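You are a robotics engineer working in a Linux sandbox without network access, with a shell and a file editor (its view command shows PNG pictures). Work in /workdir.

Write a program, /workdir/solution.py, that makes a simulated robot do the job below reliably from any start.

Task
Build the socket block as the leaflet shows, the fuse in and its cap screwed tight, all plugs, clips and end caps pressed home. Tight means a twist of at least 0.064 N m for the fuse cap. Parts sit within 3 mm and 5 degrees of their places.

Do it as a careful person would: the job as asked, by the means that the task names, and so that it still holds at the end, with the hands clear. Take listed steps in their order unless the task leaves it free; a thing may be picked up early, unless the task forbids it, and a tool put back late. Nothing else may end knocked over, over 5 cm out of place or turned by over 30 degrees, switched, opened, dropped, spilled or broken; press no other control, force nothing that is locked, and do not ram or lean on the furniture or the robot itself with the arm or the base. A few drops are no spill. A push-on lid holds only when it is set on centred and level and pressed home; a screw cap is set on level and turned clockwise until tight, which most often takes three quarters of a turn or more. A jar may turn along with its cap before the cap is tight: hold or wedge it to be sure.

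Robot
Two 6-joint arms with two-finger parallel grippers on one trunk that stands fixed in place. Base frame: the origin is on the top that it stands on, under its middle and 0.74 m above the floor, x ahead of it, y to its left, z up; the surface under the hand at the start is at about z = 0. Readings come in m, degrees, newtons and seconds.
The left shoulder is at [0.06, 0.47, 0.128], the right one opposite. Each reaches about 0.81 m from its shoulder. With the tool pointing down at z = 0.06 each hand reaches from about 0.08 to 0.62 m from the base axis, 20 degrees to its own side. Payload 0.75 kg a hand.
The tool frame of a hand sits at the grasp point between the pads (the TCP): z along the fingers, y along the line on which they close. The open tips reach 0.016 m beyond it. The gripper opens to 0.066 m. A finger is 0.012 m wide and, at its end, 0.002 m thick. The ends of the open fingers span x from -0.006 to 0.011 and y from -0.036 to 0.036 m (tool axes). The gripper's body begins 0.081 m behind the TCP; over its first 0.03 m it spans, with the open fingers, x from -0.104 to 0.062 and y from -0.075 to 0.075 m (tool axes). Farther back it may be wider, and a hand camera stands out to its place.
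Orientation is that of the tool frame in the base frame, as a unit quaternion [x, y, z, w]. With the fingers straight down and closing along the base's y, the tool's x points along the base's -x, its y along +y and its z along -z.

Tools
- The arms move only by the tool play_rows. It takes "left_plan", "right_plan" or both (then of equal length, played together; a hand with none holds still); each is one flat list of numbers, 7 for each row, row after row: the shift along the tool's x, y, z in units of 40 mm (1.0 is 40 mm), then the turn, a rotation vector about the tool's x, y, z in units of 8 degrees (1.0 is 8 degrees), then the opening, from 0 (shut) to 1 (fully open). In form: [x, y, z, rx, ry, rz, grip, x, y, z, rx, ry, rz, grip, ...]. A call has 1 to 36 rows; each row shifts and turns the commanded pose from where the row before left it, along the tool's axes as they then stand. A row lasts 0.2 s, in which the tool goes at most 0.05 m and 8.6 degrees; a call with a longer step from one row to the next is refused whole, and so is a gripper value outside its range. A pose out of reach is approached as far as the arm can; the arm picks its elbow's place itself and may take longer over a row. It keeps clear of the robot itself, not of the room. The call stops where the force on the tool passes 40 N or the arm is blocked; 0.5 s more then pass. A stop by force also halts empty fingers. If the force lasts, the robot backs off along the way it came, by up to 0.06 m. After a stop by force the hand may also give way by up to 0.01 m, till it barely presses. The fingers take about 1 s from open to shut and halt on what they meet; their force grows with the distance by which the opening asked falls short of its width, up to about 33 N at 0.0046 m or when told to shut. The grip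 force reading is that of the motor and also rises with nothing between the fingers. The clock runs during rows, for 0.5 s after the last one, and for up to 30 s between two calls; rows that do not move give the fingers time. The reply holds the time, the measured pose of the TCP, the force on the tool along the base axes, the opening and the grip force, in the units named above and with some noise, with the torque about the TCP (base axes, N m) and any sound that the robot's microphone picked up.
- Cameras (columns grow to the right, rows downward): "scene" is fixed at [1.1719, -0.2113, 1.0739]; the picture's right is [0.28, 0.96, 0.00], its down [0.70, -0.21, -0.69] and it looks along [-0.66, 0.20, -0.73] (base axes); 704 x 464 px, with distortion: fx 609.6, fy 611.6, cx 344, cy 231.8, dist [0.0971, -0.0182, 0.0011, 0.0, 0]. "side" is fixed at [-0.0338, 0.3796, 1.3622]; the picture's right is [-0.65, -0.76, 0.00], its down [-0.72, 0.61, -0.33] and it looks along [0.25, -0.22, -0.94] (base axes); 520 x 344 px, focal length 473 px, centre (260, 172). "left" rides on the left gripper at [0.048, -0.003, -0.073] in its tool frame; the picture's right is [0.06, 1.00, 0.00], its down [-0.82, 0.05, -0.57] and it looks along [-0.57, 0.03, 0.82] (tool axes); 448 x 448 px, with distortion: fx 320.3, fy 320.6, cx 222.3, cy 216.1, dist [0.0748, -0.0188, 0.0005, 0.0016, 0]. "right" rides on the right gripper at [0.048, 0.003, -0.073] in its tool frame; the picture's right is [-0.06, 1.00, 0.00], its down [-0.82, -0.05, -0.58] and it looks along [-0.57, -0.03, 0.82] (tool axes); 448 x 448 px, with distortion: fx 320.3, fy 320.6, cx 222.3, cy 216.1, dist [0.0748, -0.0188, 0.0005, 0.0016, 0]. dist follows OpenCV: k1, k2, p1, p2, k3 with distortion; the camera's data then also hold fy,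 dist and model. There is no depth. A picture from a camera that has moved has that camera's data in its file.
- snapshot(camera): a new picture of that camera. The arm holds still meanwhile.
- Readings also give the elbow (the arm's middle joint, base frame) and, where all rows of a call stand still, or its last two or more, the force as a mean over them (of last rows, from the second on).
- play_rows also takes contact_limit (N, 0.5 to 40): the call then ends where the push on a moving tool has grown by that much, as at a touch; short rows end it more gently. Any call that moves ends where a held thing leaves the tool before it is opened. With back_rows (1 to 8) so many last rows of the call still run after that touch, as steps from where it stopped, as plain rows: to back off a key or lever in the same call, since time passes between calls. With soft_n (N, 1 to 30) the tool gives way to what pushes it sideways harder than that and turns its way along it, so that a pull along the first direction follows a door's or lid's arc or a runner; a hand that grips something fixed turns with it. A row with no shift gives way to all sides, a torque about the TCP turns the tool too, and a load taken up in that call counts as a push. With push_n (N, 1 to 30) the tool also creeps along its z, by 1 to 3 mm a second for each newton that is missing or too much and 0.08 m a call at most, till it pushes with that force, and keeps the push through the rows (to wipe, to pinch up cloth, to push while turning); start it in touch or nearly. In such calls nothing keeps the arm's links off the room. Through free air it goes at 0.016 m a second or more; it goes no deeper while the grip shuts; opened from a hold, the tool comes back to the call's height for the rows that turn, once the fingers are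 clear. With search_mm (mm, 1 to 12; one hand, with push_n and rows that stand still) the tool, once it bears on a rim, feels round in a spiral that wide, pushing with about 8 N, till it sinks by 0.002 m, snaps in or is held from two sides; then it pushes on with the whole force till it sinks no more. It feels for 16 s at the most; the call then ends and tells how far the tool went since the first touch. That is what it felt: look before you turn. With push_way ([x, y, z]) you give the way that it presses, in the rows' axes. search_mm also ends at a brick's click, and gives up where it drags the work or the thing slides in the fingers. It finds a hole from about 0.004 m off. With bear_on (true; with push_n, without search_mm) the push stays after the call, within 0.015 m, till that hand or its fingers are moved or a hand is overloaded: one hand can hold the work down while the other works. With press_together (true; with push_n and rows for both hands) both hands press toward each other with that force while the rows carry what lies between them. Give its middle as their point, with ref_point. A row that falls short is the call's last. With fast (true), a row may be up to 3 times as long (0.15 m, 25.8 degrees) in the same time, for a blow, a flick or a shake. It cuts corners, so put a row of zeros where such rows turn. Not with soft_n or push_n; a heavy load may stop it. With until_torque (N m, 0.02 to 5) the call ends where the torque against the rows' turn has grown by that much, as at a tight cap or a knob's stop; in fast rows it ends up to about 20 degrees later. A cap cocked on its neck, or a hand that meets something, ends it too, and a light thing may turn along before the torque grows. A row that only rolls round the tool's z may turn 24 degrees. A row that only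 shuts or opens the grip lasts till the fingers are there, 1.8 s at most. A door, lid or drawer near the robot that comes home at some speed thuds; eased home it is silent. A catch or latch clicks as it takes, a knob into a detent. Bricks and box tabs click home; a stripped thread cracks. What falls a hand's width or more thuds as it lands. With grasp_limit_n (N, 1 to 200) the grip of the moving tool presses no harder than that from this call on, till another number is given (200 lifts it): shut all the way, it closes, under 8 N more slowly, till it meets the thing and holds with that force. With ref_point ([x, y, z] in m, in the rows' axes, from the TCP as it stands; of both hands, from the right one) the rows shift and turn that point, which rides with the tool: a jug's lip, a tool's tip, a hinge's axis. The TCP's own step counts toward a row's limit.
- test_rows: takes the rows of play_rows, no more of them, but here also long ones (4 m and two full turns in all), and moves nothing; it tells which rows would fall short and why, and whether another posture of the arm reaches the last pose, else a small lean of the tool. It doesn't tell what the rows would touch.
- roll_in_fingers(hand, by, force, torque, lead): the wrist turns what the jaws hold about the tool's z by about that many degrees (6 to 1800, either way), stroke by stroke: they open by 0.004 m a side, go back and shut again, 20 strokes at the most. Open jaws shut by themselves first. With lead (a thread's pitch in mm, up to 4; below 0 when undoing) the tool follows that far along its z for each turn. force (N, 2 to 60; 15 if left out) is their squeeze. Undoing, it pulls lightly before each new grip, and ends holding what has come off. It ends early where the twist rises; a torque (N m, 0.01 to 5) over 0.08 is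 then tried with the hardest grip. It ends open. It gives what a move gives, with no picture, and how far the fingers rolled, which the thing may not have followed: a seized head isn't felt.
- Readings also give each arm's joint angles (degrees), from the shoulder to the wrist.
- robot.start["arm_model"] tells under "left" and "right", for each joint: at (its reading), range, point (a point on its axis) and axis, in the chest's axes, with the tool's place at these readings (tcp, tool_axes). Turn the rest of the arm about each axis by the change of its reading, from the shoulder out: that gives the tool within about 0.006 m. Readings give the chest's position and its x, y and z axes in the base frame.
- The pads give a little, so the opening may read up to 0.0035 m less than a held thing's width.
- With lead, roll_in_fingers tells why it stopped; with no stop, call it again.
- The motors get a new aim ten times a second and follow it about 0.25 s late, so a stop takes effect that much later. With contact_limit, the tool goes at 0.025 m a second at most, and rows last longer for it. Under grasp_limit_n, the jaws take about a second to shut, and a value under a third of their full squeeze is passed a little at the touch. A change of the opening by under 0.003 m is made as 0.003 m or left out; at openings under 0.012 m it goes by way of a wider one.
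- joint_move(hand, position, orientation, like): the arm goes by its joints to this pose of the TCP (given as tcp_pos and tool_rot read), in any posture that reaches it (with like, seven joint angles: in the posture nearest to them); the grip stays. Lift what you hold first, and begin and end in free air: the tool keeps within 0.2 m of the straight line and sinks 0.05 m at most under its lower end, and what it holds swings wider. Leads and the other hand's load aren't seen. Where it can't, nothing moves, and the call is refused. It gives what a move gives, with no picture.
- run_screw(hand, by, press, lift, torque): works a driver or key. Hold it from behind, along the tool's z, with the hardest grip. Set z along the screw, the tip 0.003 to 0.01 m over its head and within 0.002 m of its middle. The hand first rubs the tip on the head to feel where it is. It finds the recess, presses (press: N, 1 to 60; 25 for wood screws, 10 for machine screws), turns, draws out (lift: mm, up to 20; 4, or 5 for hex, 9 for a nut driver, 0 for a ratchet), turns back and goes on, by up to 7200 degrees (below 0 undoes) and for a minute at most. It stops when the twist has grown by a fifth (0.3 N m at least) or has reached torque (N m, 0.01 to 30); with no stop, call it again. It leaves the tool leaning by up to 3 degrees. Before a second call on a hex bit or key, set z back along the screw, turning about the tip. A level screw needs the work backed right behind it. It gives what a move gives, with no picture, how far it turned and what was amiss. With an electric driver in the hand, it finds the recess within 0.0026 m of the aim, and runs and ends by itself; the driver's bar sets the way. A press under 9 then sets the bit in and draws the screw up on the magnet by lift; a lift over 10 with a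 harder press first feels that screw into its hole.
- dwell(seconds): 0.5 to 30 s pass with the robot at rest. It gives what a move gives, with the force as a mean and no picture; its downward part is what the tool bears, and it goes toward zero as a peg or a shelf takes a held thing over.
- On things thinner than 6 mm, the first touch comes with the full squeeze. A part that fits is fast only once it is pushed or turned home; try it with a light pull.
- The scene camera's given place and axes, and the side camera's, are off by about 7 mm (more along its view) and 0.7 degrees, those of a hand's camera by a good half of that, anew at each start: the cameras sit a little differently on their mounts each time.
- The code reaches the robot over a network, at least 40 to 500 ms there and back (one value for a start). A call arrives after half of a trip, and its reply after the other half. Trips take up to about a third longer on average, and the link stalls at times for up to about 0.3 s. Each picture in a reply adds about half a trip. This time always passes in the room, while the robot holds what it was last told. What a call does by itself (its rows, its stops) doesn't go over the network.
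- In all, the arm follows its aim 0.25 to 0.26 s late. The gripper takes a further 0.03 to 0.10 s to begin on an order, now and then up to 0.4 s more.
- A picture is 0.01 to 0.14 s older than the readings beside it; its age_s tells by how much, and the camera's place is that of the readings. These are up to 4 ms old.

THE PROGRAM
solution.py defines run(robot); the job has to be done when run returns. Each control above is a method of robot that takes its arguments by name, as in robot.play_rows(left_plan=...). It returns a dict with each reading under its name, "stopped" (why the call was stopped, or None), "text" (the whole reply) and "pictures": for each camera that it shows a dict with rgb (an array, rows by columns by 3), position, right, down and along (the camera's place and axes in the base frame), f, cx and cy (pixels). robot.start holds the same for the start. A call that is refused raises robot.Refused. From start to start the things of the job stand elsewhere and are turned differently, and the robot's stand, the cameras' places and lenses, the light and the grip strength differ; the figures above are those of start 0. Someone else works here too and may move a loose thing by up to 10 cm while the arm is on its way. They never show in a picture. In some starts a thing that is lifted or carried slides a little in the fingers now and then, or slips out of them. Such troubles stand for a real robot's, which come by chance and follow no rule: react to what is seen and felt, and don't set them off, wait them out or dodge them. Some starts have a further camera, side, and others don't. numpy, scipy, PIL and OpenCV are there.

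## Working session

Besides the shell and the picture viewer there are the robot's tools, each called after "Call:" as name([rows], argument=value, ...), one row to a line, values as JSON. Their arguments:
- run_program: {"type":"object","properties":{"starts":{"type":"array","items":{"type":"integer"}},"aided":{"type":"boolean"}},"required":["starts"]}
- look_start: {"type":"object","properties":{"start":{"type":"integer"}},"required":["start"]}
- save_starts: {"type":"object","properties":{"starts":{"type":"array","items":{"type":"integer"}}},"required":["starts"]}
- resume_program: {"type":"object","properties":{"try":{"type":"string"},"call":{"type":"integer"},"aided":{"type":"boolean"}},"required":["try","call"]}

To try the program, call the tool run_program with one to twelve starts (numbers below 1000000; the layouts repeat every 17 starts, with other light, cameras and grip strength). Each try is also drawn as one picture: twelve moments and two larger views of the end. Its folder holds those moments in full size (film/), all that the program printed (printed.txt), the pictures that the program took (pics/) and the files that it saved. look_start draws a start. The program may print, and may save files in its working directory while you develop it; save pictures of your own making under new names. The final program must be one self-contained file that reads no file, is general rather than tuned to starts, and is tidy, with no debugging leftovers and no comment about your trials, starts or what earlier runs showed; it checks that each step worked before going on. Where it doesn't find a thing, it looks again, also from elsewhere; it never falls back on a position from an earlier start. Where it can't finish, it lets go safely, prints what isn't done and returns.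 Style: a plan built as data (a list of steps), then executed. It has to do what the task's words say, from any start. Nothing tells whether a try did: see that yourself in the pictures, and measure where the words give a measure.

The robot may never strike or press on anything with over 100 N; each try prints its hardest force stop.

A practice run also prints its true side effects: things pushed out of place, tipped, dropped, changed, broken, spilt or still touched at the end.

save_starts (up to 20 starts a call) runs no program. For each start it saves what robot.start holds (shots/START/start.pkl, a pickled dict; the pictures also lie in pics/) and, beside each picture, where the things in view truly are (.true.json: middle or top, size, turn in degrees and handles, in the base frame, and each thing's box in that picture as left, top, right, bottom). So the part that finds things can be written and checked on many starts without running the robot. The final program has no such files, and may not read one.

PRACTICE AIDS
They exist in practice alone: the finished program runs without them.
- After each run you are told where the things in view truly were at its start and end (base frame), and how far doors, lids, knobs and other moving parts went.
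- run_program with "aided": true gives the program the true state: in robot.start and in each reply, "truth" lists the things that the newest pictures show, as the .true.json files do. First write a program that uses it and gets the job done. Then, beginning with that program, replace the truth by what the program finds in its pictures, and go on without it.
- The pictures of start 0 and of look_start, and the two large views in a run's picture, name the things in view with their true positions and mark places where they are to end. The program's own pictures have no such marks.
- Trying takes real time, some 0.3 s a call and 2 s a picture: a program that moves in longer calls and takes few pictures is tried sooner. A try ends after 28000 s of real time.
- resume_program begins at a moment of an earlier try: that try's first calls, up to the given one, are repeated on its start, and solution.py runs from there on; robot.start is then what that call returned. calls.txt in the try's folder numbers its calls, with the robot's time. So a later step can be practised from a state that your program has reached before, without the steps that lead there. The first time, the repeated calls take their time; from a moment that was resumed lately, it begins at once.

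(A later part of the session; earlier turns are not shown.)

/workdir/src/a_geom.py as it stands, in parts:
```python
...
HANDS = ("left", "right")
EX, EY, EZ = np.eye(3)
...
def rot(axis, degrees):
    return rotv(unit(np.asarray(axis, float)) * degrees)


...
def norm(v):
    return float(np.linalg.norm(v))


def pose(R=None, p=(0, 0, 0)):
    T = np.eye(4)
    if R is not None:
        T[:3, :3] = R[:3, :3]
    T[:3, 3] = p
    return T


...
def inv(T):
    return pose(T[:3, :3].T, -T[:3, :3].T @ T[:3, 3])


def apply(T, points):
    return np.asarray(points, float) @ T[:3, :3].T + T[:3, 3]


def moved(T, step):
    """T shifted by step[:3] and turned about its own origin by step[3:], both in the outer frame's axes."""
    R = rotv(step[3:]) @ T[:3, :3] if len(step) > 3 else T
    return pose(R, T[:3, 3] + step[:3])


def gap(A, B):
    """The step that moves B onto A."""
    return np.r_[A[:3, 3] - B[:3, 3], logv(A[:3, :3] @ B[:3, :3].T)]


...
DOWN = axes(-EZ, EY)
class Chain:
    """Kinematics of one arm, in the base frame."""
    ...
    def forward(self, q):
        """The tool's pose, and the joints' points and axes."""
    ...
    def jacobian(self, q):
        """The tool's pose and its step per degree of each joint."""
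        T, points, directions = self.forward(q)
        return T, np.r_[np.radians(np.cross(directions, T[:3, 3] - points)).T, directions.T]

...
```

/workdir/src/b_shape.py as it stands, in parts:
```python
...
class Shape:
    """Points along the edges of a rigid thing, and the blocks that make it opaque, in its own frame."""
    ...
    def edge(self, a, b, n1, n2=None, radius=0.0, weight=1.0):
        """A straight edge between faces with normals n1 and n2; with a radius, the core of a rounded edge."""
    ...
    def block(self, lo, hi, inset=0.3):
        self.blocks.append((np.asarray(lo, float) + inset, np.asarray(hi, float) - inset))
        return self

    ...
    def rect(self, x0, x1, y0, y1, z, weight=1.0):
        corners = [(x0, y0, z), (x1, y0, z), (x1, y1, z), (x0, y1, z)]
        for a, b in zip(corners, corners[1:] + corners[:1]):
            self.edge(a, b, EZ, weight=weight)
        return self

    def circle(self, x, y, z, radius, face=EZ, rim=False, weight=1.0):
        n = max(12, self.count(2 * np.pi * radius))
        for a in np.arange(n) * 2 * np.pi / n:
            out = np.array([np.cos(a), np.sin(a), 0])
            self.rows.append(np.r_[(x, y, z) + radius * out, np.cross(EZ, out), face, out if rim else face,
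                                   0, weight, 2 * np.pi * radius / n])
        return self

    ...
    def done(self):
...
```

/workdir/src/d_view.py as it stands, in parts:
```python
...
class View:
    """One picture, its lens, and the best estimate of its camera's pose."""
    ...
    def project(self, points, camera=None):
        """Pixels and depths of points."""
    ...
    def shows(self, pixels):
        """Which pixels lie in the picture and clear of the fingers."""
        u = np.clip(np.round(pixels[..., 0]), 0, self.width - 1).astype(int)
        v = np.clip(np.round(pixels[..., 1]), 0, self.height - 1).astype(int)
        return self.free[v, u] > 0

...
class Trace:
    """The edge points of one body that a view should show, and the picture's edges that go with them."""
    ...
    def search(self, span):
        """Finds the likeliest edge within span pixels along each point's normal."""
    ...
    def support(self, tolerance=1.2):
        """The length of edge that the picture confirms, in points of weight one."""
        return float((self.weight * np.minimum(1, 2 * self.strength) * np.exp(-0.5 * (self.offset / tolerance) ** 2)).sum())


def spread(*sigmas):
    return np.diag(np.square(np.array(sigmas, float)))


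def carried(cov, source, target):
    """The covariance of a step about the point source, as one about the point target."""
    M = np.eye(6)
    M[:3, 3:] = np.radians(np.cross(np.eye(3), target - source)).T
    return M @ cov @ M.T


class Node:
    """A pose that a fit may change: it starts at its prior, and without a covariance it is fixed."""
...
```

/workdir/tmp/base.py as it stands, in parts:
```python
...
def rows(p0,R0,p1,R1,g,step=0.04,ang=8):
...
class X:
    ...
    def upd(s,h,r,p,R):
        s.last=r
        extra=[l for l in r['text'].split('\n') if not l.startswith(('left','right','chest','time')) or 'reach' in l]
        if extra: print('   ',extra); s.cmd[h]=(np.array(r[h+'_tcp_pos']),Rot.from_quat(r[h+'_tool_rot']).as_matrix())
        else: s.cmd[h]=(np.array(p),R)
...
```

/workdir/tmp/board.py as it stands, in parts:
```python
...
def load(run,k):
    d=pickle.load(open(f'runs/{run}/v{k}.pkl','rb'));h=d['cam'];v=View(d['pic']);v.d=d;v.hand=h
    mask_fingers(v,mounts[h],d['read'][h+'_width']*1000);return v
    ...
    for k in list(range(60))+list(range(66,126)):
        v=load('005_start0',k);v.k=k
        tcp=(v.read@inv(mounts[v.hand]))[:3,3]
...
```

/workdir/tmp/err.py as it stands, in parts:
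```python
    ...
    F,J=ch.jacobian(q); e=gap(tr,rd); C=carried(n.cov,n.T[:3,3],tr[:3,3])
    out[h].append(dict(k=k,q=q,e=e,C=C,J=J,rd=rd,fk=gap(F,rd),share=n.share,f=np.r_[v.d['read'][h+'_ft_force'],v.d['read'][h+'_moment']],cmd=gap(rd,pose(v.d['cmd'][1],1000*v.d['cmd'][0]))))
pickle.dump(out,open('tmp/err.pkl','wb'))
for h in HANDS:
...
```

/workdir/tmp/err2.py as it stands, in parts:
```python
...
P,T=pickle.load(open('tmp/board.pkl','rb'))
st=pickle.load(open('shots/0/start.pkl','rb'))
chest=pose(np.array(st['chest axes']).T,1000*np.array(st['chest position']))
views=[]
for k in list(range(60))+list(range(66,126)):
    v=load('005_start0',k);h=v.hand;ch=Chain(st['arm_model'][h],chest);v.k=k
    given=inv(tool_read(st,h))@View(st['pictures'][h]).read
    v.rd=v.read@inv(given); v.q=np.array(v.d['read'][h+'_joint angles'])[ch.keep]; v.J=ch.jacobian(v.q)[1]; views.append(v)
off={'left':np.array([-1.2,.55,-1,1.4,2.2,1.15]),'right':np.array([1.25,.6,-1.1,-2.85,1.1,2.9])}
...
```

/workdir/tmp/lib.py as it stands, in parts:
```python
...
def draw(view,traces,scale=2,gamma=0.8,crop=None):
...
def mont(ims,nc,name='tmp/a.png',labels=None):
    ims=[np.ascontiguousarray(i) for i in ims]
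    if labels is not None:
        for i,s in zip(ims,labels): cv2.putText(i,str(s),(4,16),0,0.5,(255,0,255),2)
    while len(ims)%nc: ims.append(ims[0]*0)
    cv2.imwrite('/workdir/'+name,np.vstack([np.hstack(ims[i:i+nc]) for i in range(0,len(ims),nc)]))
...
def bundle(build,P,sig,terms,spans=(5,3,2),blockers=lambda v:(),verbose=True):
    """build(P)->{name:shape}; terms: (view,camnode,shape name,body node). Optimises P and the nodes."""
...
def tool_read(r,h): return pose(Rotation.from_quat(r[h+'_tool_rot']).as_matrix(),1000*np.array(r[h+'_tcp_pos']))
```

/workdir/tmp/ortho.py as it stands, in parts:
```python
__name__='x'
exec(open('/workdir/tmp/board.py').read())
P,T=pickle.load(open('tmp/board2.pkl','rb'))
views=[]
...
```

View /workdir/tmp/a.png

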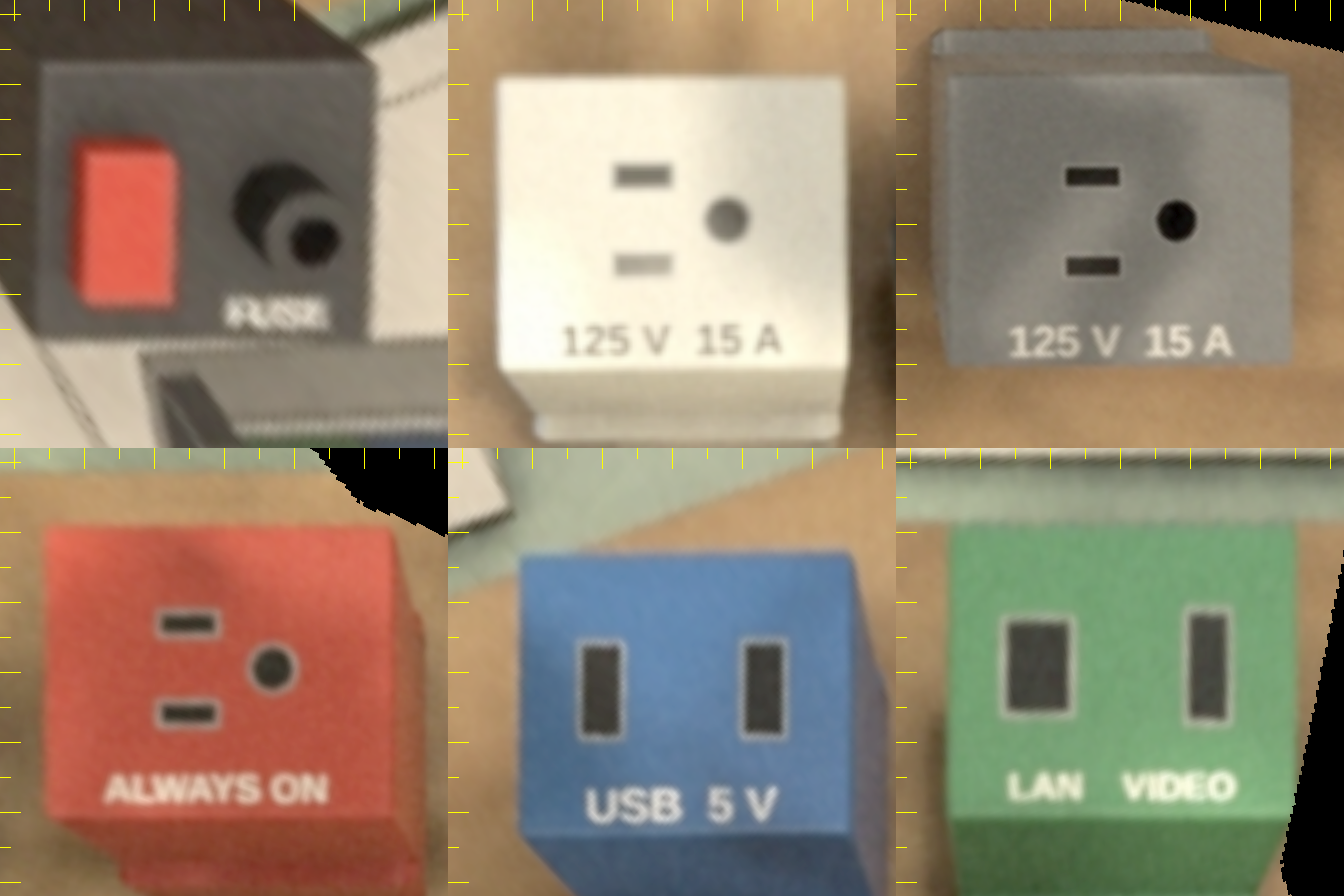

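View /workdir/tmp/b.png

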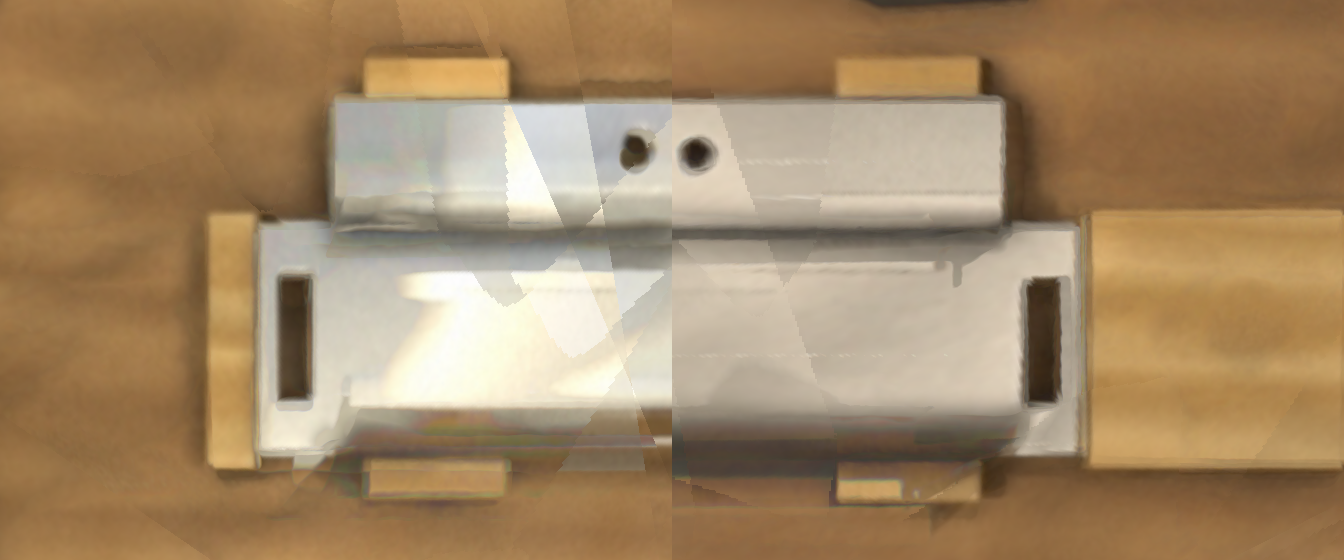

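```bash
cd /workdir; cat > tmp/parts.py <<'EOF'
__name__='x'
exec(open('/workdir/tmp/board.py').read())
P,T=pickle.load(open('tmp/board2.pkl','rb')); P['s0']=4.6
P.update(c0=106,c1=142,cz=15,cfx=70.6,cnx=40,cex=182,
 mx=25,my=21,mfz=10,mfy=25,mfx=25,ox=-4,oy=6.35,ol=4,ow=1.3,gx=8,gr=3,ub=11.5,uw=2.8,ul=6.7,lx=-11.5,lw=4.6,ll=6.5,vx=12.5,vw=2.8,vl=7.7,
 r0=-21,r1=-8,ry=11,rz=3,nx=8,nr=6.5,nz=5,nh=3.5,
 tr=3,pb=16,pw2=3.2,pbx=6.35,pby=4,pgy=-8,pgr=2.4,dz=2.5,dr=14,mr=4,cr=3,er=2,et=7,etx=4,ety=15,
 kp=7,kr=3,kw=2.5,sr=2,ax=9,ay=6,az=20,ac=9,acx=6,acy=4,wx=11,wy=5,wz=25,fr=10.5,fl=9.5)
board_build=build
def build(P):
    g=type('o',(),P);out=board_build(P);S=out['b'];xc,yc=g.xc,g.yc
    for s in (-1,1):
        a,b=sorted((yc+s*g.c0,yc+s*g.c1)); S.box((xc+g.cfx-10,a,10),(xc+g.cfx,b,g.cz),foot=0); S.box((xc-g.cnx,a,10),(xc-g.cnx+10,b,g.cz),foot=0)
    S.box((xc-g.pw,yc+g.cex-12,10),(xc+g.pw,yc+g.cex,g.cz),foot=0);S.done()
    def module():
        return Shape().box((-g.mx,-g.my,-20+g.mfz),(g.mx,g.my,20),foot=0).box((-g.mfx,-g.mfy,-20),(g.mfx,g.mfy,-20+g.mfz),foot=0.5)
    S=module()
    for s in (-1,1): S.rect(g.ox-g.ol,g.ox+g.ol,s*g.oy-g.ow,s*g.oy+g.ow,20)
    out['outlet']=S.circle(g.gx,0,20,g.gr).done()
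    S=module()
    for s in (-1,1): S.rect(s*g.ub-g.uw,s*g.ub+g.uw,-g.ul,g.ul,20)
    out['blue']=S.done()
    out['green']=module().rect(g.lx-g.lw,g.lx+g.lw,-g.ll,g.ll,20).rect(g.vx-g.vw,g.vx+g.vw,-g.vl,g.vl,20).done()
    out['switch']=module().box((g.r0,-g.ry,20),(g.r1,g.ry,20+g.rz)).rod(g.nx,0,20,20+g.nz,g.nr).circle(g.nx,0,20+g.nz,g.nh).done()
    def plug(x,y,h,top,r):
        S=Shape().box((-x,-y,20-h),(x,y,h-top),r)
        for s in (-1,1): S.box((s*g.pbx-0.75,g.pby-g.pw2,20-h-g.pb),(s*g.pbx+0.75,g.pby+g.pw2,20-h),weight=0.5)
        return S.rod(0,g.pgy,-h,20-h,g.pgr,0.5,(1,0))
    out['tester']=plug(18,16,31,0,g.tr).done()
    out['timer']=plug(21,20,29,g.dz,g.mr).rod(0,0,29-g.dz,29,g.dr).done()
    out['charger']=plug(16,15,29,0,g.cr).done()
    out['endcap']=Shape().box((-9,-29,-19.5+g.et),(9,29,19.5),g.er).box((-g.etx,-g.ety,-19.5),(g.etx,g.ety,-19.5+g.et)).done()
    S=Shape(1.5).box((-9,-11,-13.5+g.kp),(9,11,13.5)).rod(0,0,-13.5,-13.5+g.kp,g.kr,1,(1,0))
    for s in (-1,1):
        c=[(s*9,-11+g.kw,-13.5+g.kp+g.kw),(s*9,11-g.kw,-13.5+g.kp+g.kw),(s*9,11-g.kw,13.5-g.kw),(s*9,-11+g.kw,13.5-g.kw)]
        for a,b in zip(c,c[1:]+c[:1]): S.edge(a,b,s*EX)
    out['clip']=S.done()
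    out['purple']=Shape().box((-9,-4.5,-15.5),(9,4.5,24.5),g.sr).done()
    out['pink']=Shape().box((-12,-5,-12.5),(12,5,21.5),g.sr).done()
    out['teal']=Shape().box((-g.ax,-g.ay,-g.az),(g.ax,g.ay,g.az),g.sr).box((-g.acx,-g.acy,-g.az-g.ac),(g.acx,g.acy,-g.az)).done()
    out['white']=Shape().box((-g.wx,-g.wy,0),(g.wx,g.wy,2*g.wz),g.sr).done()
    out['cap']=Shape(1.5).rod(0,0,-g.fl,g.fl,g.fr).done()
    out['fuse']=Shape(1.5).rod(0,0,-16,16,3).done()
    return out
views=[]
for k in T:
    v=load('005_start0',k);v.pose=T[k];v.k=k;views.append(v)
S=build(P)
def up(c,yaw): return [pose(rot(EZ,yaw),c)]
def lying(c,rolls=(0,90,180,270)): return [pose(rot(EZ,y)@rot(EY,90)@rot(EZ,r),c) for y in range(0,360,15) for r in rolls]
things=[('switch',up((494,-8,30),64.5)),('outlet',up((466,309,30),180)),('outlet',up((428,-96,30),93)),('outlet',up((470,75,30),-90)),('blue',up((463,-199,30),-109)),('green',up((470,155,30),-90)),
('fuse',up((375,-340,28),0)),('cap',up((518,-344,19.5),0)),('purple',up((240,-265,41.5),0)),('pink',up((295,-265,38.5),0)),('white',up((405,-265,26),0)),
('endcap',lying((411,308,19),(0,))),('clip',lying((371,-309,19),(0,))),('timer',lying((488,391,30),(90,270))),('charger',lying((402,430,25),(90,270))),
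('tester',[pose(rot(EZ,y)@rot(EY,33)@rot(EZ,r),(297,376,37)) for y in (0,90,180,270) for r in (0,90,180,270)]),('teal',[p for x in (435,445,455) for y in (-355,-365,-375) for p in lying((x,y,16),(90,))[::1] if abs(p[1,2])>0.9 and p[1,2]>0])]
B=Node(np.eye(4));nodes=[]
def seen(c,n=None):
    vs=[v for v in views if v.shows(v.project(c)[0]) and v.project(c)[1]>30]; vs.sort(key=lambda v:norm(v.pose[:3,3]-c)); return vs[:n]
for name,cands in things:
    vs=seen(cands[0][:3,3],6)
    sc=[sum(Trace(v,v.pose,S[name],c).search(5).support(3) for v in vs) for c in cands]; best=None
    for i in np.argsort(sc)[::-1][:8]:
        n=Node(cands[i],spread(3,3,1,2,2,8)); fit([(v,Node(v.pose),S[name],n) for v in vs],(8,6,4,3),[(S['b'],np.eye(4))])
        if best is None or n.support>best.support: best=n
    print(name,len(seen(best.T[:3,3])),round(best.share,2),best.T[:3,3],best.T[:3,2],best.T[:3,0]); nodes.append((name,Node(best.T,spread(3,3,1,1,1,8))))
terms=[]
for v in views:
    v.node=Node(v.pose,spread(3,3,3,1,1,1)); terms.append((v,v.node,'b',B))
    for name,n in nodes:
        px,d=v.project(n.T[:3,3])
        if d>30 and (abs(px-224)<300).all(): terms.append((v,v.node,name,n))
P,tr=bundle(build,P,{'*':3},terms,(7,5,4,3,3,2,2))
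pickle.dump((P,{v.k:v.node.T for v in views},[(a,n.T) for a,n in nodes]),open('tmp/parts.pkl','wb'))
ims=[]
for name,n in nodes[:1]+nodes[6:]:
    v=seen(n.T[:3,3],1)[0]; ims.append(cv2.resize(draw(v,[t for t,term in zip(tr,terms) if t and term[0] is v and term[3] is n],3,0.6,(v.project(n.T[:3,3])[0],max(45,320*S[name].reach/v.project(n.T[:3,3])[1]))),(336,336)))
mont(ims,4)
EOF
time python3 tmp/parts.py
```

```text
switch 36 0.62 [493.93  -8.07  29.8 ] [0.01 0.02 1.  ] [ 0.43  0.9  -0.02]
outlet 36 0.83 [466.17 309.01  29.96] [-0. -0.  1.] [-1.   -0.01 -0.  ]
outlet 37 0.64 [427.72 -96.15  29.31] [-0.    0.02  1.  ] [-0.05  1.   -0.02]
outlet 33 0.63 [471.35  75.32  27.29] [-0.02  0.01  1.  ] [-0.01 -1.    0.01]
blue 34 0.58 [ 463.25 -199.34   29.42] [-0.01  0.01  1.  ] [-0.34 -0.94  0.01]
green 31 0.65 [469.69 155.05  30.45] [ 0.01 -0.01  1.  ] [ 0.   -1.   -0.01]
fuse 21 0.87 [ 375.03 -339.89   27.88] [-0.01 -0.01  1.  ] [ 1.   -0.    0.01]
cap 20 0.83 [ 518.04 -343.79   19.94] [-0. -0.  1.] [ 1.   -0.09  0.  ]
purple 12 0.94 [ 239.95 -265.07   41.52] [-0.  0.  1.] [ 1.   -0.01  0.  ]
pink 17 0.89 [ 294.89 -265.06   38.79] [-0.  0.  1.] [ 1. -0.  0.]
white 31 0.35 [ 405.13 -265.49   23.74] [-0.01  0.01  1.  ] [ 1.   -0.01  0.01]
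endcap 44 0.82 [411.03 308.42  18.88] [-0.99 -0.13  0.01] [-0.01 -0.   -1.  ]
clip 24 0.6 [ 370.99 -309.1    18.42] [-0.01 -1.   -0.03] [-0.02  0.03 -1.  ]
timer 17 0.68 [488.46 391.42  29.81] [ 0.22 -0.97  0.03] [-0.97 -0.22 -0.03]
charger 25 0.84 [402.4  429.79  25.28] [-1.   -0.08  0.  ] [ 0.08 -1.   -0.01]
tester 27 0.85 [296.78 375.89  37.3 ] [-0.52 -0.16  0.84] [-0.85  0.01 -0.52]
teal 19 0.31 [ 444.42 -354.05   15.13] [-0.29  0.96  0.01] [-0.96 -0.29 -0.02]
span 7 share 0.73
span 5 share 0.799
span 4 share 0.817
span 3 share 0.826
span 3 share 0.828
span 2 share 0.829
span 2 share 0.828
xc=314.96 yc=35.14 L=168.91 zf=17.98 wf=28.78 wi=21.47 sw=15.50 s0=4.51 s1=13.35 wl=18.48 zl=31.48 xs=60.09 zs=18.20 xh=46.94 yh=75.02 rh=3.91 pw=31.87 p0=1.32 p1=66.05 pz=17.99 bx0=205.27 bx1=524.31 by0=-384.37 by1=454.52 hx=13.90 hy=13.89 hz=20.15 hh=4.28 cx0=249.98 cx1=309.96 ux=16.90 uy=12.93 uz=26.18 uhx=6.87 uhy=4.64 ex=25.95 ey=13.99 ez=20.24 ehx=15.78 ehy=4.78 qx=22.95 qy=22.99 qz=33.15 qh=9.48 q1=340.05 q2=424.90 fx=11.92 fz=26.19 fh=3.89 u3=404.98 u2=350.00 u1=294.95 c0=107.18 c1=142.89 cz=16.08 cfx=70.83 cnx=40.06 cex=181.86 mx=24.62 my=20.75 mfz=9.91 mfy=24.84 mfx=24.35 ox=-4.17 oy=6.32 ol=3.77 ow=1.33 gx=7.83 gr=2.86 ub=12.04 uw=2.80 ul=6.79 lx=-12.04 lw=4.28 ll=6.42 vx=11.81 vw=2.32 vl=7.87 r0=-20.82 r1=-8.10 ry=10.88 rz=3.61 nx=10.21 nr=6.63 nz=5.19 nh=3.35 tr=3.48 pb=15.70 pw2=3.06 pbx=6.36 pby=3.77 pgy=-7.62(±0.3) pgr=1.84 dz=3.86 dr=13.66 mr=4.53 cr=3.63 er=2.92 et=7.02 etx=2.97 ety=14.94 kp=7.54 kr=3.14 kw=3.62 sr=2.18 ax=8.95 ay=5.50(±0.3) az=18.88(±0.3) ac=2.44(±0.4) acx=5.85(±0.3) acy=3.64(±0.5) wx=13.02 wy=5.54 wz=24.34(±0.5) fr=10.44 fl=9.09
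real	1m53.885s
user	1m54.435s
sys	0m1.025s
```

View /workdir/tmp/a.png

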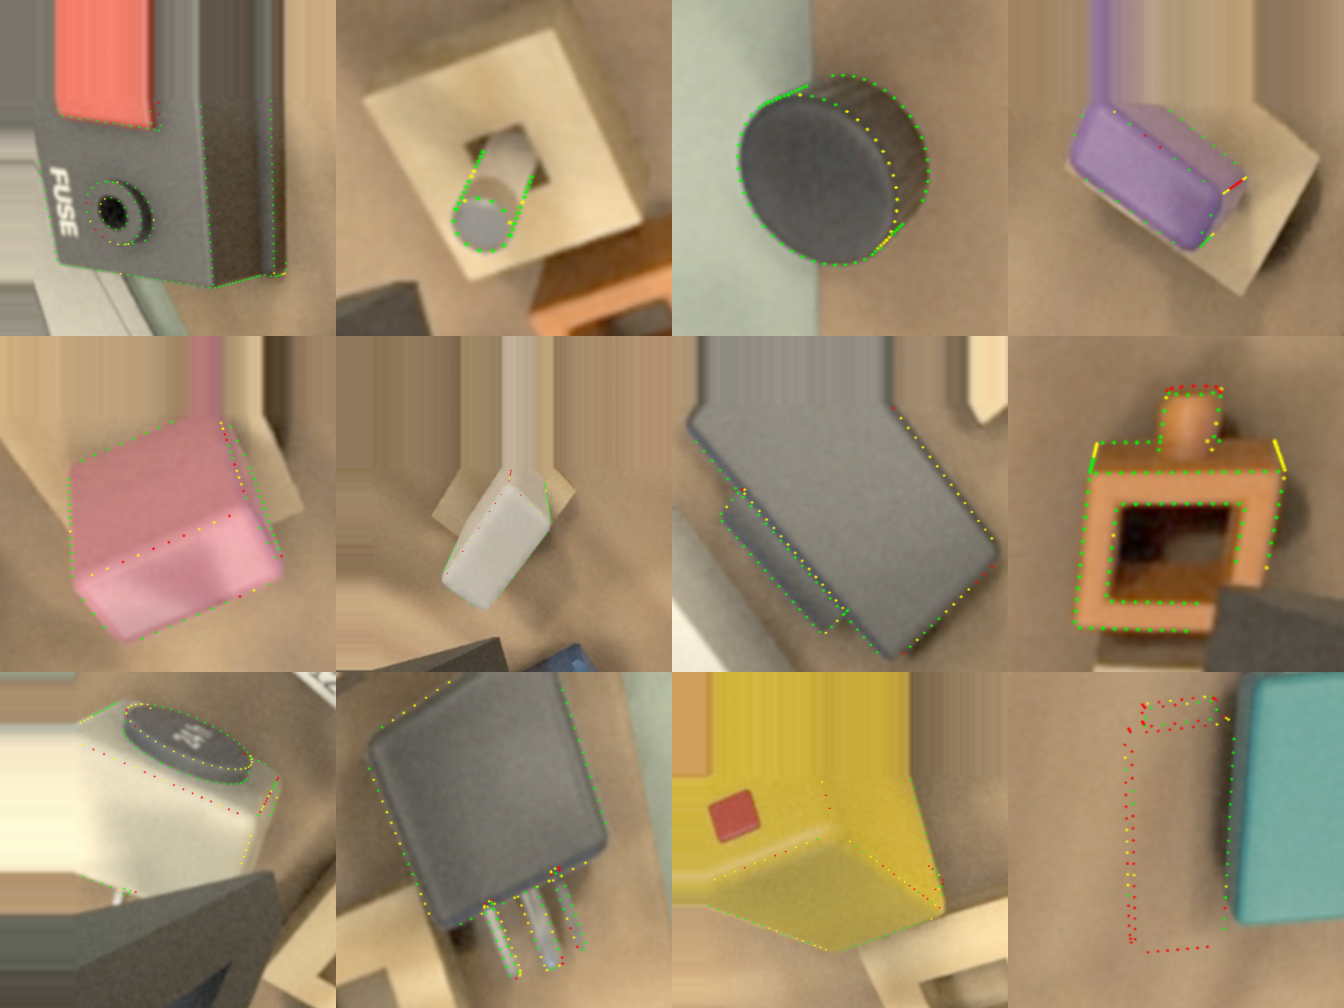

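```bash
cd /workdir; python3 - <<'EOF'
s=open('tmp/parts.py').read()
s=s.replace("board_build=build","P,T,_=pickle.load(open('tmp/parts.pkl','rb')); P.update(az=17,ac=9,ax=9,ay=6,wz=22,wx=13,wy=5.5,kz=13.5,kb=13.5,pl=20,tx=18,ty=16,tz=31,mx2=21,my2=20,cx=16,cy=15,cz2=29,ecx=9,ecy=29,ecz=19.5,kx=9,ky=11)\nboard_build=build")
s=s.replace("for x in (435,445,455) for y in (-355,-365,-375)","for x in (425,432,440) for y in (-365,-372,-380,-388)")
s=s.replace("(0,g.pgy,-h,20-h,","(0,g.pgy,20-h-g.pl,20-h,").replace("plug(18,16,31,0,g.tr)","plug(g.tx,g.ty,31,31-g.tz,g.tr)").replace("plug(21,20,29","plug(g.mx2,g.my2,29").replace("plug(16,15,29,0","plug(g.cx,g.cy,29,29-g.cz2")
s=s.replace("(-9,-29,-19.5+g.et),(9,29,19.5)","(-g.ecx,-g.ecy,-19.5+g.et),(g.ecx,g.ecy,g.ecz)").replace(".rod(0,0,-13.5,-13.5+g.kp",".rod(0,0,-g.kb,-13.5+g.kp")
s=s.replace("v=seen(n.T[:3,3],1)[0];","v=min(seen(n.T[:3,3]),key=lambda v:norm(v.pose[:3,3]-n.T[:3,3])+200*(1-v.shows(v.project(apply(n.T,S[name].p))[0]).mean())**0.5);")
s=s.replace("tmp/parts.pkl','wb'","tmp/parts2.pkl','wb'").replace("print(name,len","if name in('teal','white'): print(name,len")
open('tmp/parts2.py','w').write(s)
EOF
python3 tmp/parts2.py | tail -4
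cat > tmp/err3.py <<'EOF'
src=open('/workdir/tmp/parts2.py').read();exec(src[:src.index("def up(")])
P,T,things=pickle.load(open('tmp/parts2.pkl','rb'));S=build(P)
st=pickle.load(open('shots/0/start.pkl','rb'))
chest=pose(np.array(st['chest axes']).T,1000*np.array(st['chest position']))
out={h:[] for h in HANDS};prev={}
for k in sorted(T):
    v=load('005_start0',k);h=v.hand;ch=Chain(st['arm_model'][h],chest)
    given=inv(tool_read(st,h))@View(st['pictures'][h]).read
    rd=v.read@inv(given); n=Node(T[k],spread(20,20,20,5,5,5)); fit([(v,n,S['b'],Node(np.eye(4)))]+[(v,n,S[a],Node(b)) for a,b in things],(3,2))
    tr=n.T@inv(mounts[h]); q=np.array(v.d['read'][h+'_joint angles'])[ch.keep]
    F,J=ch.jacobian(q); e=gap(tr,rd); C=carried(n.cov,n.T[:3,3],tr[:3,3]); _,pts,dirs=ch.forward(q)
    out[h].append(dict(k=k,q=q,e=e,C=C,J=J,rd=rd,F=F,pts=pts,dirs=dirs,dq=q-prev.get(h,q),share=n.share,f=np.r_[v.d['read'][h+'_ft_force'],v.d['read'][h+'_moment']]));prev[h]=q
pickle.dump(out,open('tmp/err.pkl','wb'))
EOF
python3 tmp/err3.py
cat > tmp/err4.py <<'EOF'
exec(open('/workdir/tmp/lib.py').read())
out=pickle.load(open('tmp/err.pkl','rb'))
def torque(d):
    pts,F=d['pts'],d['F']; ms=[(1,0.8,(pts[1]+pts[2])/2),(2,0.7,(pts[2]+pts[4])/2),(5,0.9,F[:3,3]-130*F[:3,2])]
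    return np.array([sum(m*9.81*np.cross((c-pts[j])/1000,-EZ)@d['dirs'][j] for i,m,c in ms if i>=j) for j in range(6)])
def blocks(d):
    J=d['J'];R=d['rd'][:3,:3];tau=torque(d);q=d['q']
    return dict(off=J,tool=np.block([[R,0*R],[0*R,R]]),base=carried_M(d['rd'][:3,3]),flex=J*tau,gain=J*np.radians(q-[45,10,100,0,75,0]),back=J*np.sign(d['dq']),gsign=J*np.tanh(tau/0.05),
      sin=np.c_[J*np.sin(np.radians(q)),J*np.cos(np.radians(q))],fk=gap(d['F'],d['rd'])[:,None])
def carried_M(p):
    M=np.eye(6);M[:3,3:]=np.radians(np.cross(np.eye(3),p-[300,0,0])).T;return M
for h in HANDS:
    D=out[h];B=[blocks(d) for d in D]
    for use in (['off'],['off','tool','base'],['off','tool','base','back'],['off','tool','base','flex'],['off','tool','base','gain'],['off','tool','base','flex','gsign'],['off','tool','base','flex','back'],['off','tool','base','flex','back','gsign','gain','fk']):
        A=[np.hstack([b[u] for u in use]) for b in B];W=[np.linalg.inv(d['C']+spread(.2,.2,.2,.05,.05,.05)) for d in D];n=A[0].shape[1];w=np.ones(len(D))
        pr=np.concatenate([{'tool':[1,1,1,4,4,4],'base':[.3,.3,.3,9,9,9]}.get(u,[0.1]*B[0][u].shape[1]) for u in use])
        for it in range(5):
            x=np.linalg.solve(sum(wi*a.T@ww@a for a,ww,wi in zip(A,W,w))+np.diag(pr),sum(wi*a.T@ww@d['e'] for a,ww,d,wi in zip(A,W,D,w)))
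            r=np.array([d['e']-a@x for a,d in zip(A,D)]);chi=np.array([ri@ww@ri for ri,ww in zip(r,W)]);w=1/(1+chi/(2*np.median(chi)))
        good=np.array([np.sqrt(np.diag(d['C']))[:3].max()<0.45 for d in D])
        print(h,use[3:] or use,'chi',round(np.median(chi),1),'n',good.sum(),'mad',1.5*np.median(abs(r[good]),0))
        if len(use)>4 and 'back' in use: print({u:x[6*i:6*i+6] for i,u in enumerate(use)})
EOF
python3 tmp/err4.py
```

```text
span 3 share 0.817
span 2 share 0.817
span 2 share 0.817
xc=314.93 yc=35.14 L=168.90 zf=18.04 wf=28.75 wi=21.52 sw=15.48 s0=4.52 s1=13.36 wl=18.50 zl=31.49 xs=60.12 zs=18.19 xh=46.91 yh=74.91 rh=3.83 pw=31.86 p0=1.33 p1=66.06 pz=18.05 bx0=205.25 bx1=524.45 by0=-384.39 by1=454.58 hx=13.89 hy=13.88 hz=20.19 hh=4.28 cx0=250.00 cx1=309.97 ux=16.91 uy=12.94 uz=26.23 uhx=6.86 uhy=4.64 ex=25.96 ey=14.00 ez=20.24 ehx=15.79 ehy=4.78 qx=22.96 qy=22.99 qz=33.16 qh=9.48 q1=340.06 q2=424.94 fx=11.91 fz=26.24 fh=3.88 u3=404.97 u2=349.99 u1=294.95 c0=107.09 c1=142.85 cz=16.08 cfx=70.90 cnx=39.99 cex=181.84 mx=24.62(±3.0) my=20.75(±3.0) mfz=9.91(±3.0) mfy=24.84(±3.0) mfx=24.35(±3.0) ox=-4.17(±3.0) oy=6.32(±3.0) ol=3.77(±3.0) ow=1.33(±3.0) gx=7.83(±3.0) gr=2.86(±3.0) ub=12.04(±3.0) uw=2.80(±3.0) ul=6.79(±3.0) lx=-12.04(±3.0) lw=4.28(±3.0) ll=6.42(±3.0) vx=11.81(±3.0) vw=2.32(±3.0) vl=7.87(±3.0) r0=-20.82(±3.0) r1=-8.10(±3.0) ry=10.88(±3.0) rz=3.61(±3.0) nx=10.21(±3.0) nr=6.63(±3.0) nz=5.19(±3.0) nh=3.35(±3.0) tr=3.48(±3.0) pb=15.70(±3.0) pw2=3.06(±3.0) pbx=6.36(±3.0) pby=3.77(±3.0) pgy=-7.62(±3.0) pgr=1.84(±3.0) dz=3.86(±3.0) dr=13.66(±3.0) mr=4.53(±3.0) cr=3.63(±3.0) er=2.92(±3.0) et=7.02(±3.0) etx=2.97(±3.0) ety=14.94(±3.0) kp=7.54(±3.0) kr=3.14(±3.0) kw=3.62(±3.0) sr=1.27 ax=9.31 ay=7.58 az=16.71 ac=11.07(±0.5) acx=4.61 acy=3.79(±0.4) wx=12.76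 wy=5.38 wz=22.37 fr=10.44(±3.0) fl=9.09(±3.0) kz=13.50(±3.0) kb=13.50(±3.0) pl=20.00(±3.0) tx=18.00(±3.0) ty=16.00(±3.0) tz=31.00(±3.0) mx2=21.00(±3.0) my2=20.00(±3.0) cx=16.00(±3.0) cy=15.00(±3.0) cz2=29.00(±3.0) ecx=9.00(±3.0) ecy=29.00(±3.0) ecz=19.50(±3.0) kx=9.00(±3.0) ky=11.00(±3.0)
left ['off'] chi 81.1 n 48 mad [1.69 2.41 1.31 0.28 0.29 0.14]
left ['off', 'tool', 'base'] chi 4.6 n 48 mad [0.3  0.23 0.33 0.09 0.06 0.06]
left ['back'] chi 3.9 n 48 mad [0.28 0.25 0.28 0.09 0.05 0.05]
left ['flex'] chi 3.9 n 48 mad [0.29 0.24 0.31 0.08 0.05 0.06]
left ['gain'] chi 3.8 n 48 mad [0.27 0.22 0.31 0.08 0.05 0.06]
left ['flex', 'gsign'] chi 4.2 n 48 mad [0.29 0.24 0.31 0.08 0.05 0.06]
left ['flex', 'back'] chi 3.9 n 48 mad [0.29 0.24 0.28 0.08 0.05 0.06]
{'off': array([-0.87, -0.25,  0.01,  1.38,  1.86,  1.97]), 'tool': array([-0.46, -0.29,  0.25,  0.14, -0.19, -0.04]), 'base': array([ 2.12, -0.47,  1.13, -0.07,  0.21, -0.48]), 'flex': array([ 0.  , -0.  ,  0.06,  0.1 , -0.05, -0.06]), 'back': array([-0.01, -0.03, -0.01, -0.  ,  0.01, -0.01])}
left ['flex', 'back', 'gsign', 'gain', 'fk'] chi 3.6 n 48 mad [0.28 0.22 0.32 0.07 0.05 0.05]
{'off': array([-0.89, -0.08,  0.03,  1.38,  1.85,  1.99]), 'tool': array([-0.26, -0.22,  0.14,  0.13, -0.16, -0.04]), 'base': array([ 2.31, -0.68,  1.13, -0.08,  0.18, -0.5 ]), 'flex': array([ 0.  , -0.02,  0.05, -0.01, -0.18, -0.05]), 'back': array([-0.01, -0.02, -0.  , -0.  ,  0.01, -0.01]), 'gsign': array([ 0.  , -0.08,  0.03, -0.02,  0.01, -0.94]), 'gain': array([ 0.01,  0.05, -0.04, -0.19, -0.06, -0.  ]), 'fk': array([0.22])}
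right ['off'] chi 40.6 n 51 mad [0.77 1.19 0.88 0.15 0.2  0.07]
right ['off', 'tool', 'base'] chi 2.6 n 51 mad [0.22 0.21 0.25 0.04 0.09 0.04]
right ['back'] chi 2.5 n 51 mad [0.2  0.2  0.23 0.04 0.09 0.03]
right ['flex'] chi 2.8 n 51 mad [0.19 0.21 0.23 0.05 0.09 0.04]
right ['gain'] chi 2.6 n 51 mad [0.21 0.23 0.24 0.05 0.09 0.04]
right ['flex', 'gsign'] chi 2.4 n 51 mad [0.22 0.17 0.24 0.05 0.08 0.04]
right ['flex', 'back'] chi 2.5 n 51 mad [0.18 0.18 0.23 0.05 0.09 0.03]
{'off': array([ 1.  , -0.16, -0.85, -3.07,  1.22,  2.67]), 'tool': array([ 1.24,  0.01,  0.37, -0.03, -0.05,  0.05]), 'base': array([ 0.63,  2.03, -3.54, -0.15,  0.58, -0.1 ]), 'flex': array([ 0.  ,  0.  , -0.  ,  0.21,  0.15, -0.05]), 'back': array([-0.  ,  0.  ,  0.01, -0.  ,  0.01,  0.01])}
right ['flex', 'back', 'gsign', 'gain', 'fk'] chi 2.3 n 51 mad [0.19 0.16 0.27 0.06 0.09 0.04]
{'off': array([ 1.01, -0.11, -0.34, -3.08,  1.2 ,  2.68]), 'tool': array([ 1.13,  0.03,  0.32, -0.04, -0.05,  0.05]), 'base': array([ 0.6 ,  2.04, -3.52, -0.15,  0.58, -0.11]), 'flex': array([ 0.  ,  0.02, -0.05,  1.15,  0.08, -0.04]), 'back': array([ 0.  ,  0.01,  0.01, -0.  ,  0.01,  0.  ]), 'gsign': array([ 0.  , -0.11, -0.34, -0.02,  0.02, -0.76]), 'gain': array([-0.01, -0.09, -0.02,  0.41,  0.05,  0.01]), 'fk': array([0.14])}
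```

View /workdir/tmp/a.png

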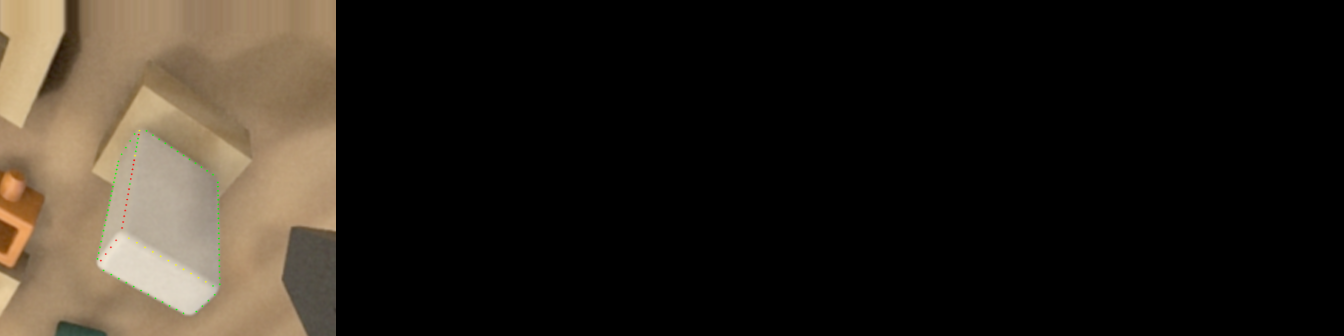

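```bash
cd /workdir; python3 - <<'EOF'
s=open('tmp/parts2.py').read()
s=s.replace("best.T[:3,0]); nodes.append","best.T[:3,0])\n    nodes.append")
open('tmp/parts2.py','w').write(s)
EOF
python3 tmp/parts2.py | tail -1 | sed 's/.*cex=//'
cat src/a_geom.py tmp/base.py > solution.py; cat >> solution.py <<'EOF'
def run(robot):
    x=X(robot); st=robot.start
    np.set_printoptions(precision=2,suppress=True,linewidth=170)
    h='right'
    def rd(r): return pose(Rot.from_quat(r[h+'_tool_rot']).as_matrix(),1000*np.array(r[h+'_tcp_pos']))
    def cm(): return pose(x.cmd[h][1],1000*x.cmd[h][0])
    def go(T,still=0):
        r=robot.play_rows(**{h+'_plan':rows(*x.cmd[h],T[:3,3]/1000,T[:3,:3],1)+[0,0,0,0,0,0,1]*still}); x.upd(h,r,T[:3,3]/1000,T[:3,:3]); return r
    T0=pose(DOWN,(315,-100,100))
    r=go(T0); print(gap(rd(r),T0),r[h+'_ft_force'])
    for i in range(3):
        r=go(T0,2); print('still',gap(rd(r),T0),r[h+'_ft_force'])
    for ax in range(3):
        print('axis',ax)
        for c in (1,2,3,4,6,8,7,6,4,2,0,-2,-4,-6,0):
            d=np.zeros(6);d[ax]=c; r=go(moved(T0,d),1); print(c,gap(rd(r),T0),r[h+'_ft_force'])
EOF
```

```text
181.85 mx=24.62 my=20.74 mfz=9.90 mfy=24.82 mfx=24.33 ox=-4.17 oy=6.32 ol=3.77 ow=1.34 gx=7.82 gr=2.86 ub=12.05 uw=2.79 ul=6.80 lx=-12.04 lw=4.30 ll=6.46 vx=11.76 vw=2.32 vl=7.99 r0=-20.81 r1=-8.08 ry=10.87 rz=3.60 nx=10.22 nr=6.63 nz=5.18 nh=3.35 tr=3.43(±0.3) pb=15.81 pw2=3.06 pbx=6.38 pby=3.77 pgy=-7.39 pgr=1.22 dz=3.74 dr=13.70 mr=4.69(±0.3) cr=2.91(±0.4) er=2.56(±0.3) et=6.89 etx=3.49 ety=14.88 kp=7.60 kr=2.93 kw=3.62 sr=2.17 ax=9.41 ay=7.98 az=16.70 ac=10.83(±0.5) acx=4.60 acy=3.88(±0.3) wx=13.01 wy=5.54 wz=22.69 fr=10.44 fl=9.08 kz=13.50(±3.0) kb=13.27 pl=18.97(±0.5) tx=17.91 ty=16.05 tz=30.91 mx2=21.10 my2=19.79 cx=15.88 cy=14.80 cz2=28.47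 ecx=9.04 ecy=28.85 ecz=19.09 kx=9.00(±3.0) ky=11.00(±3.0)
```

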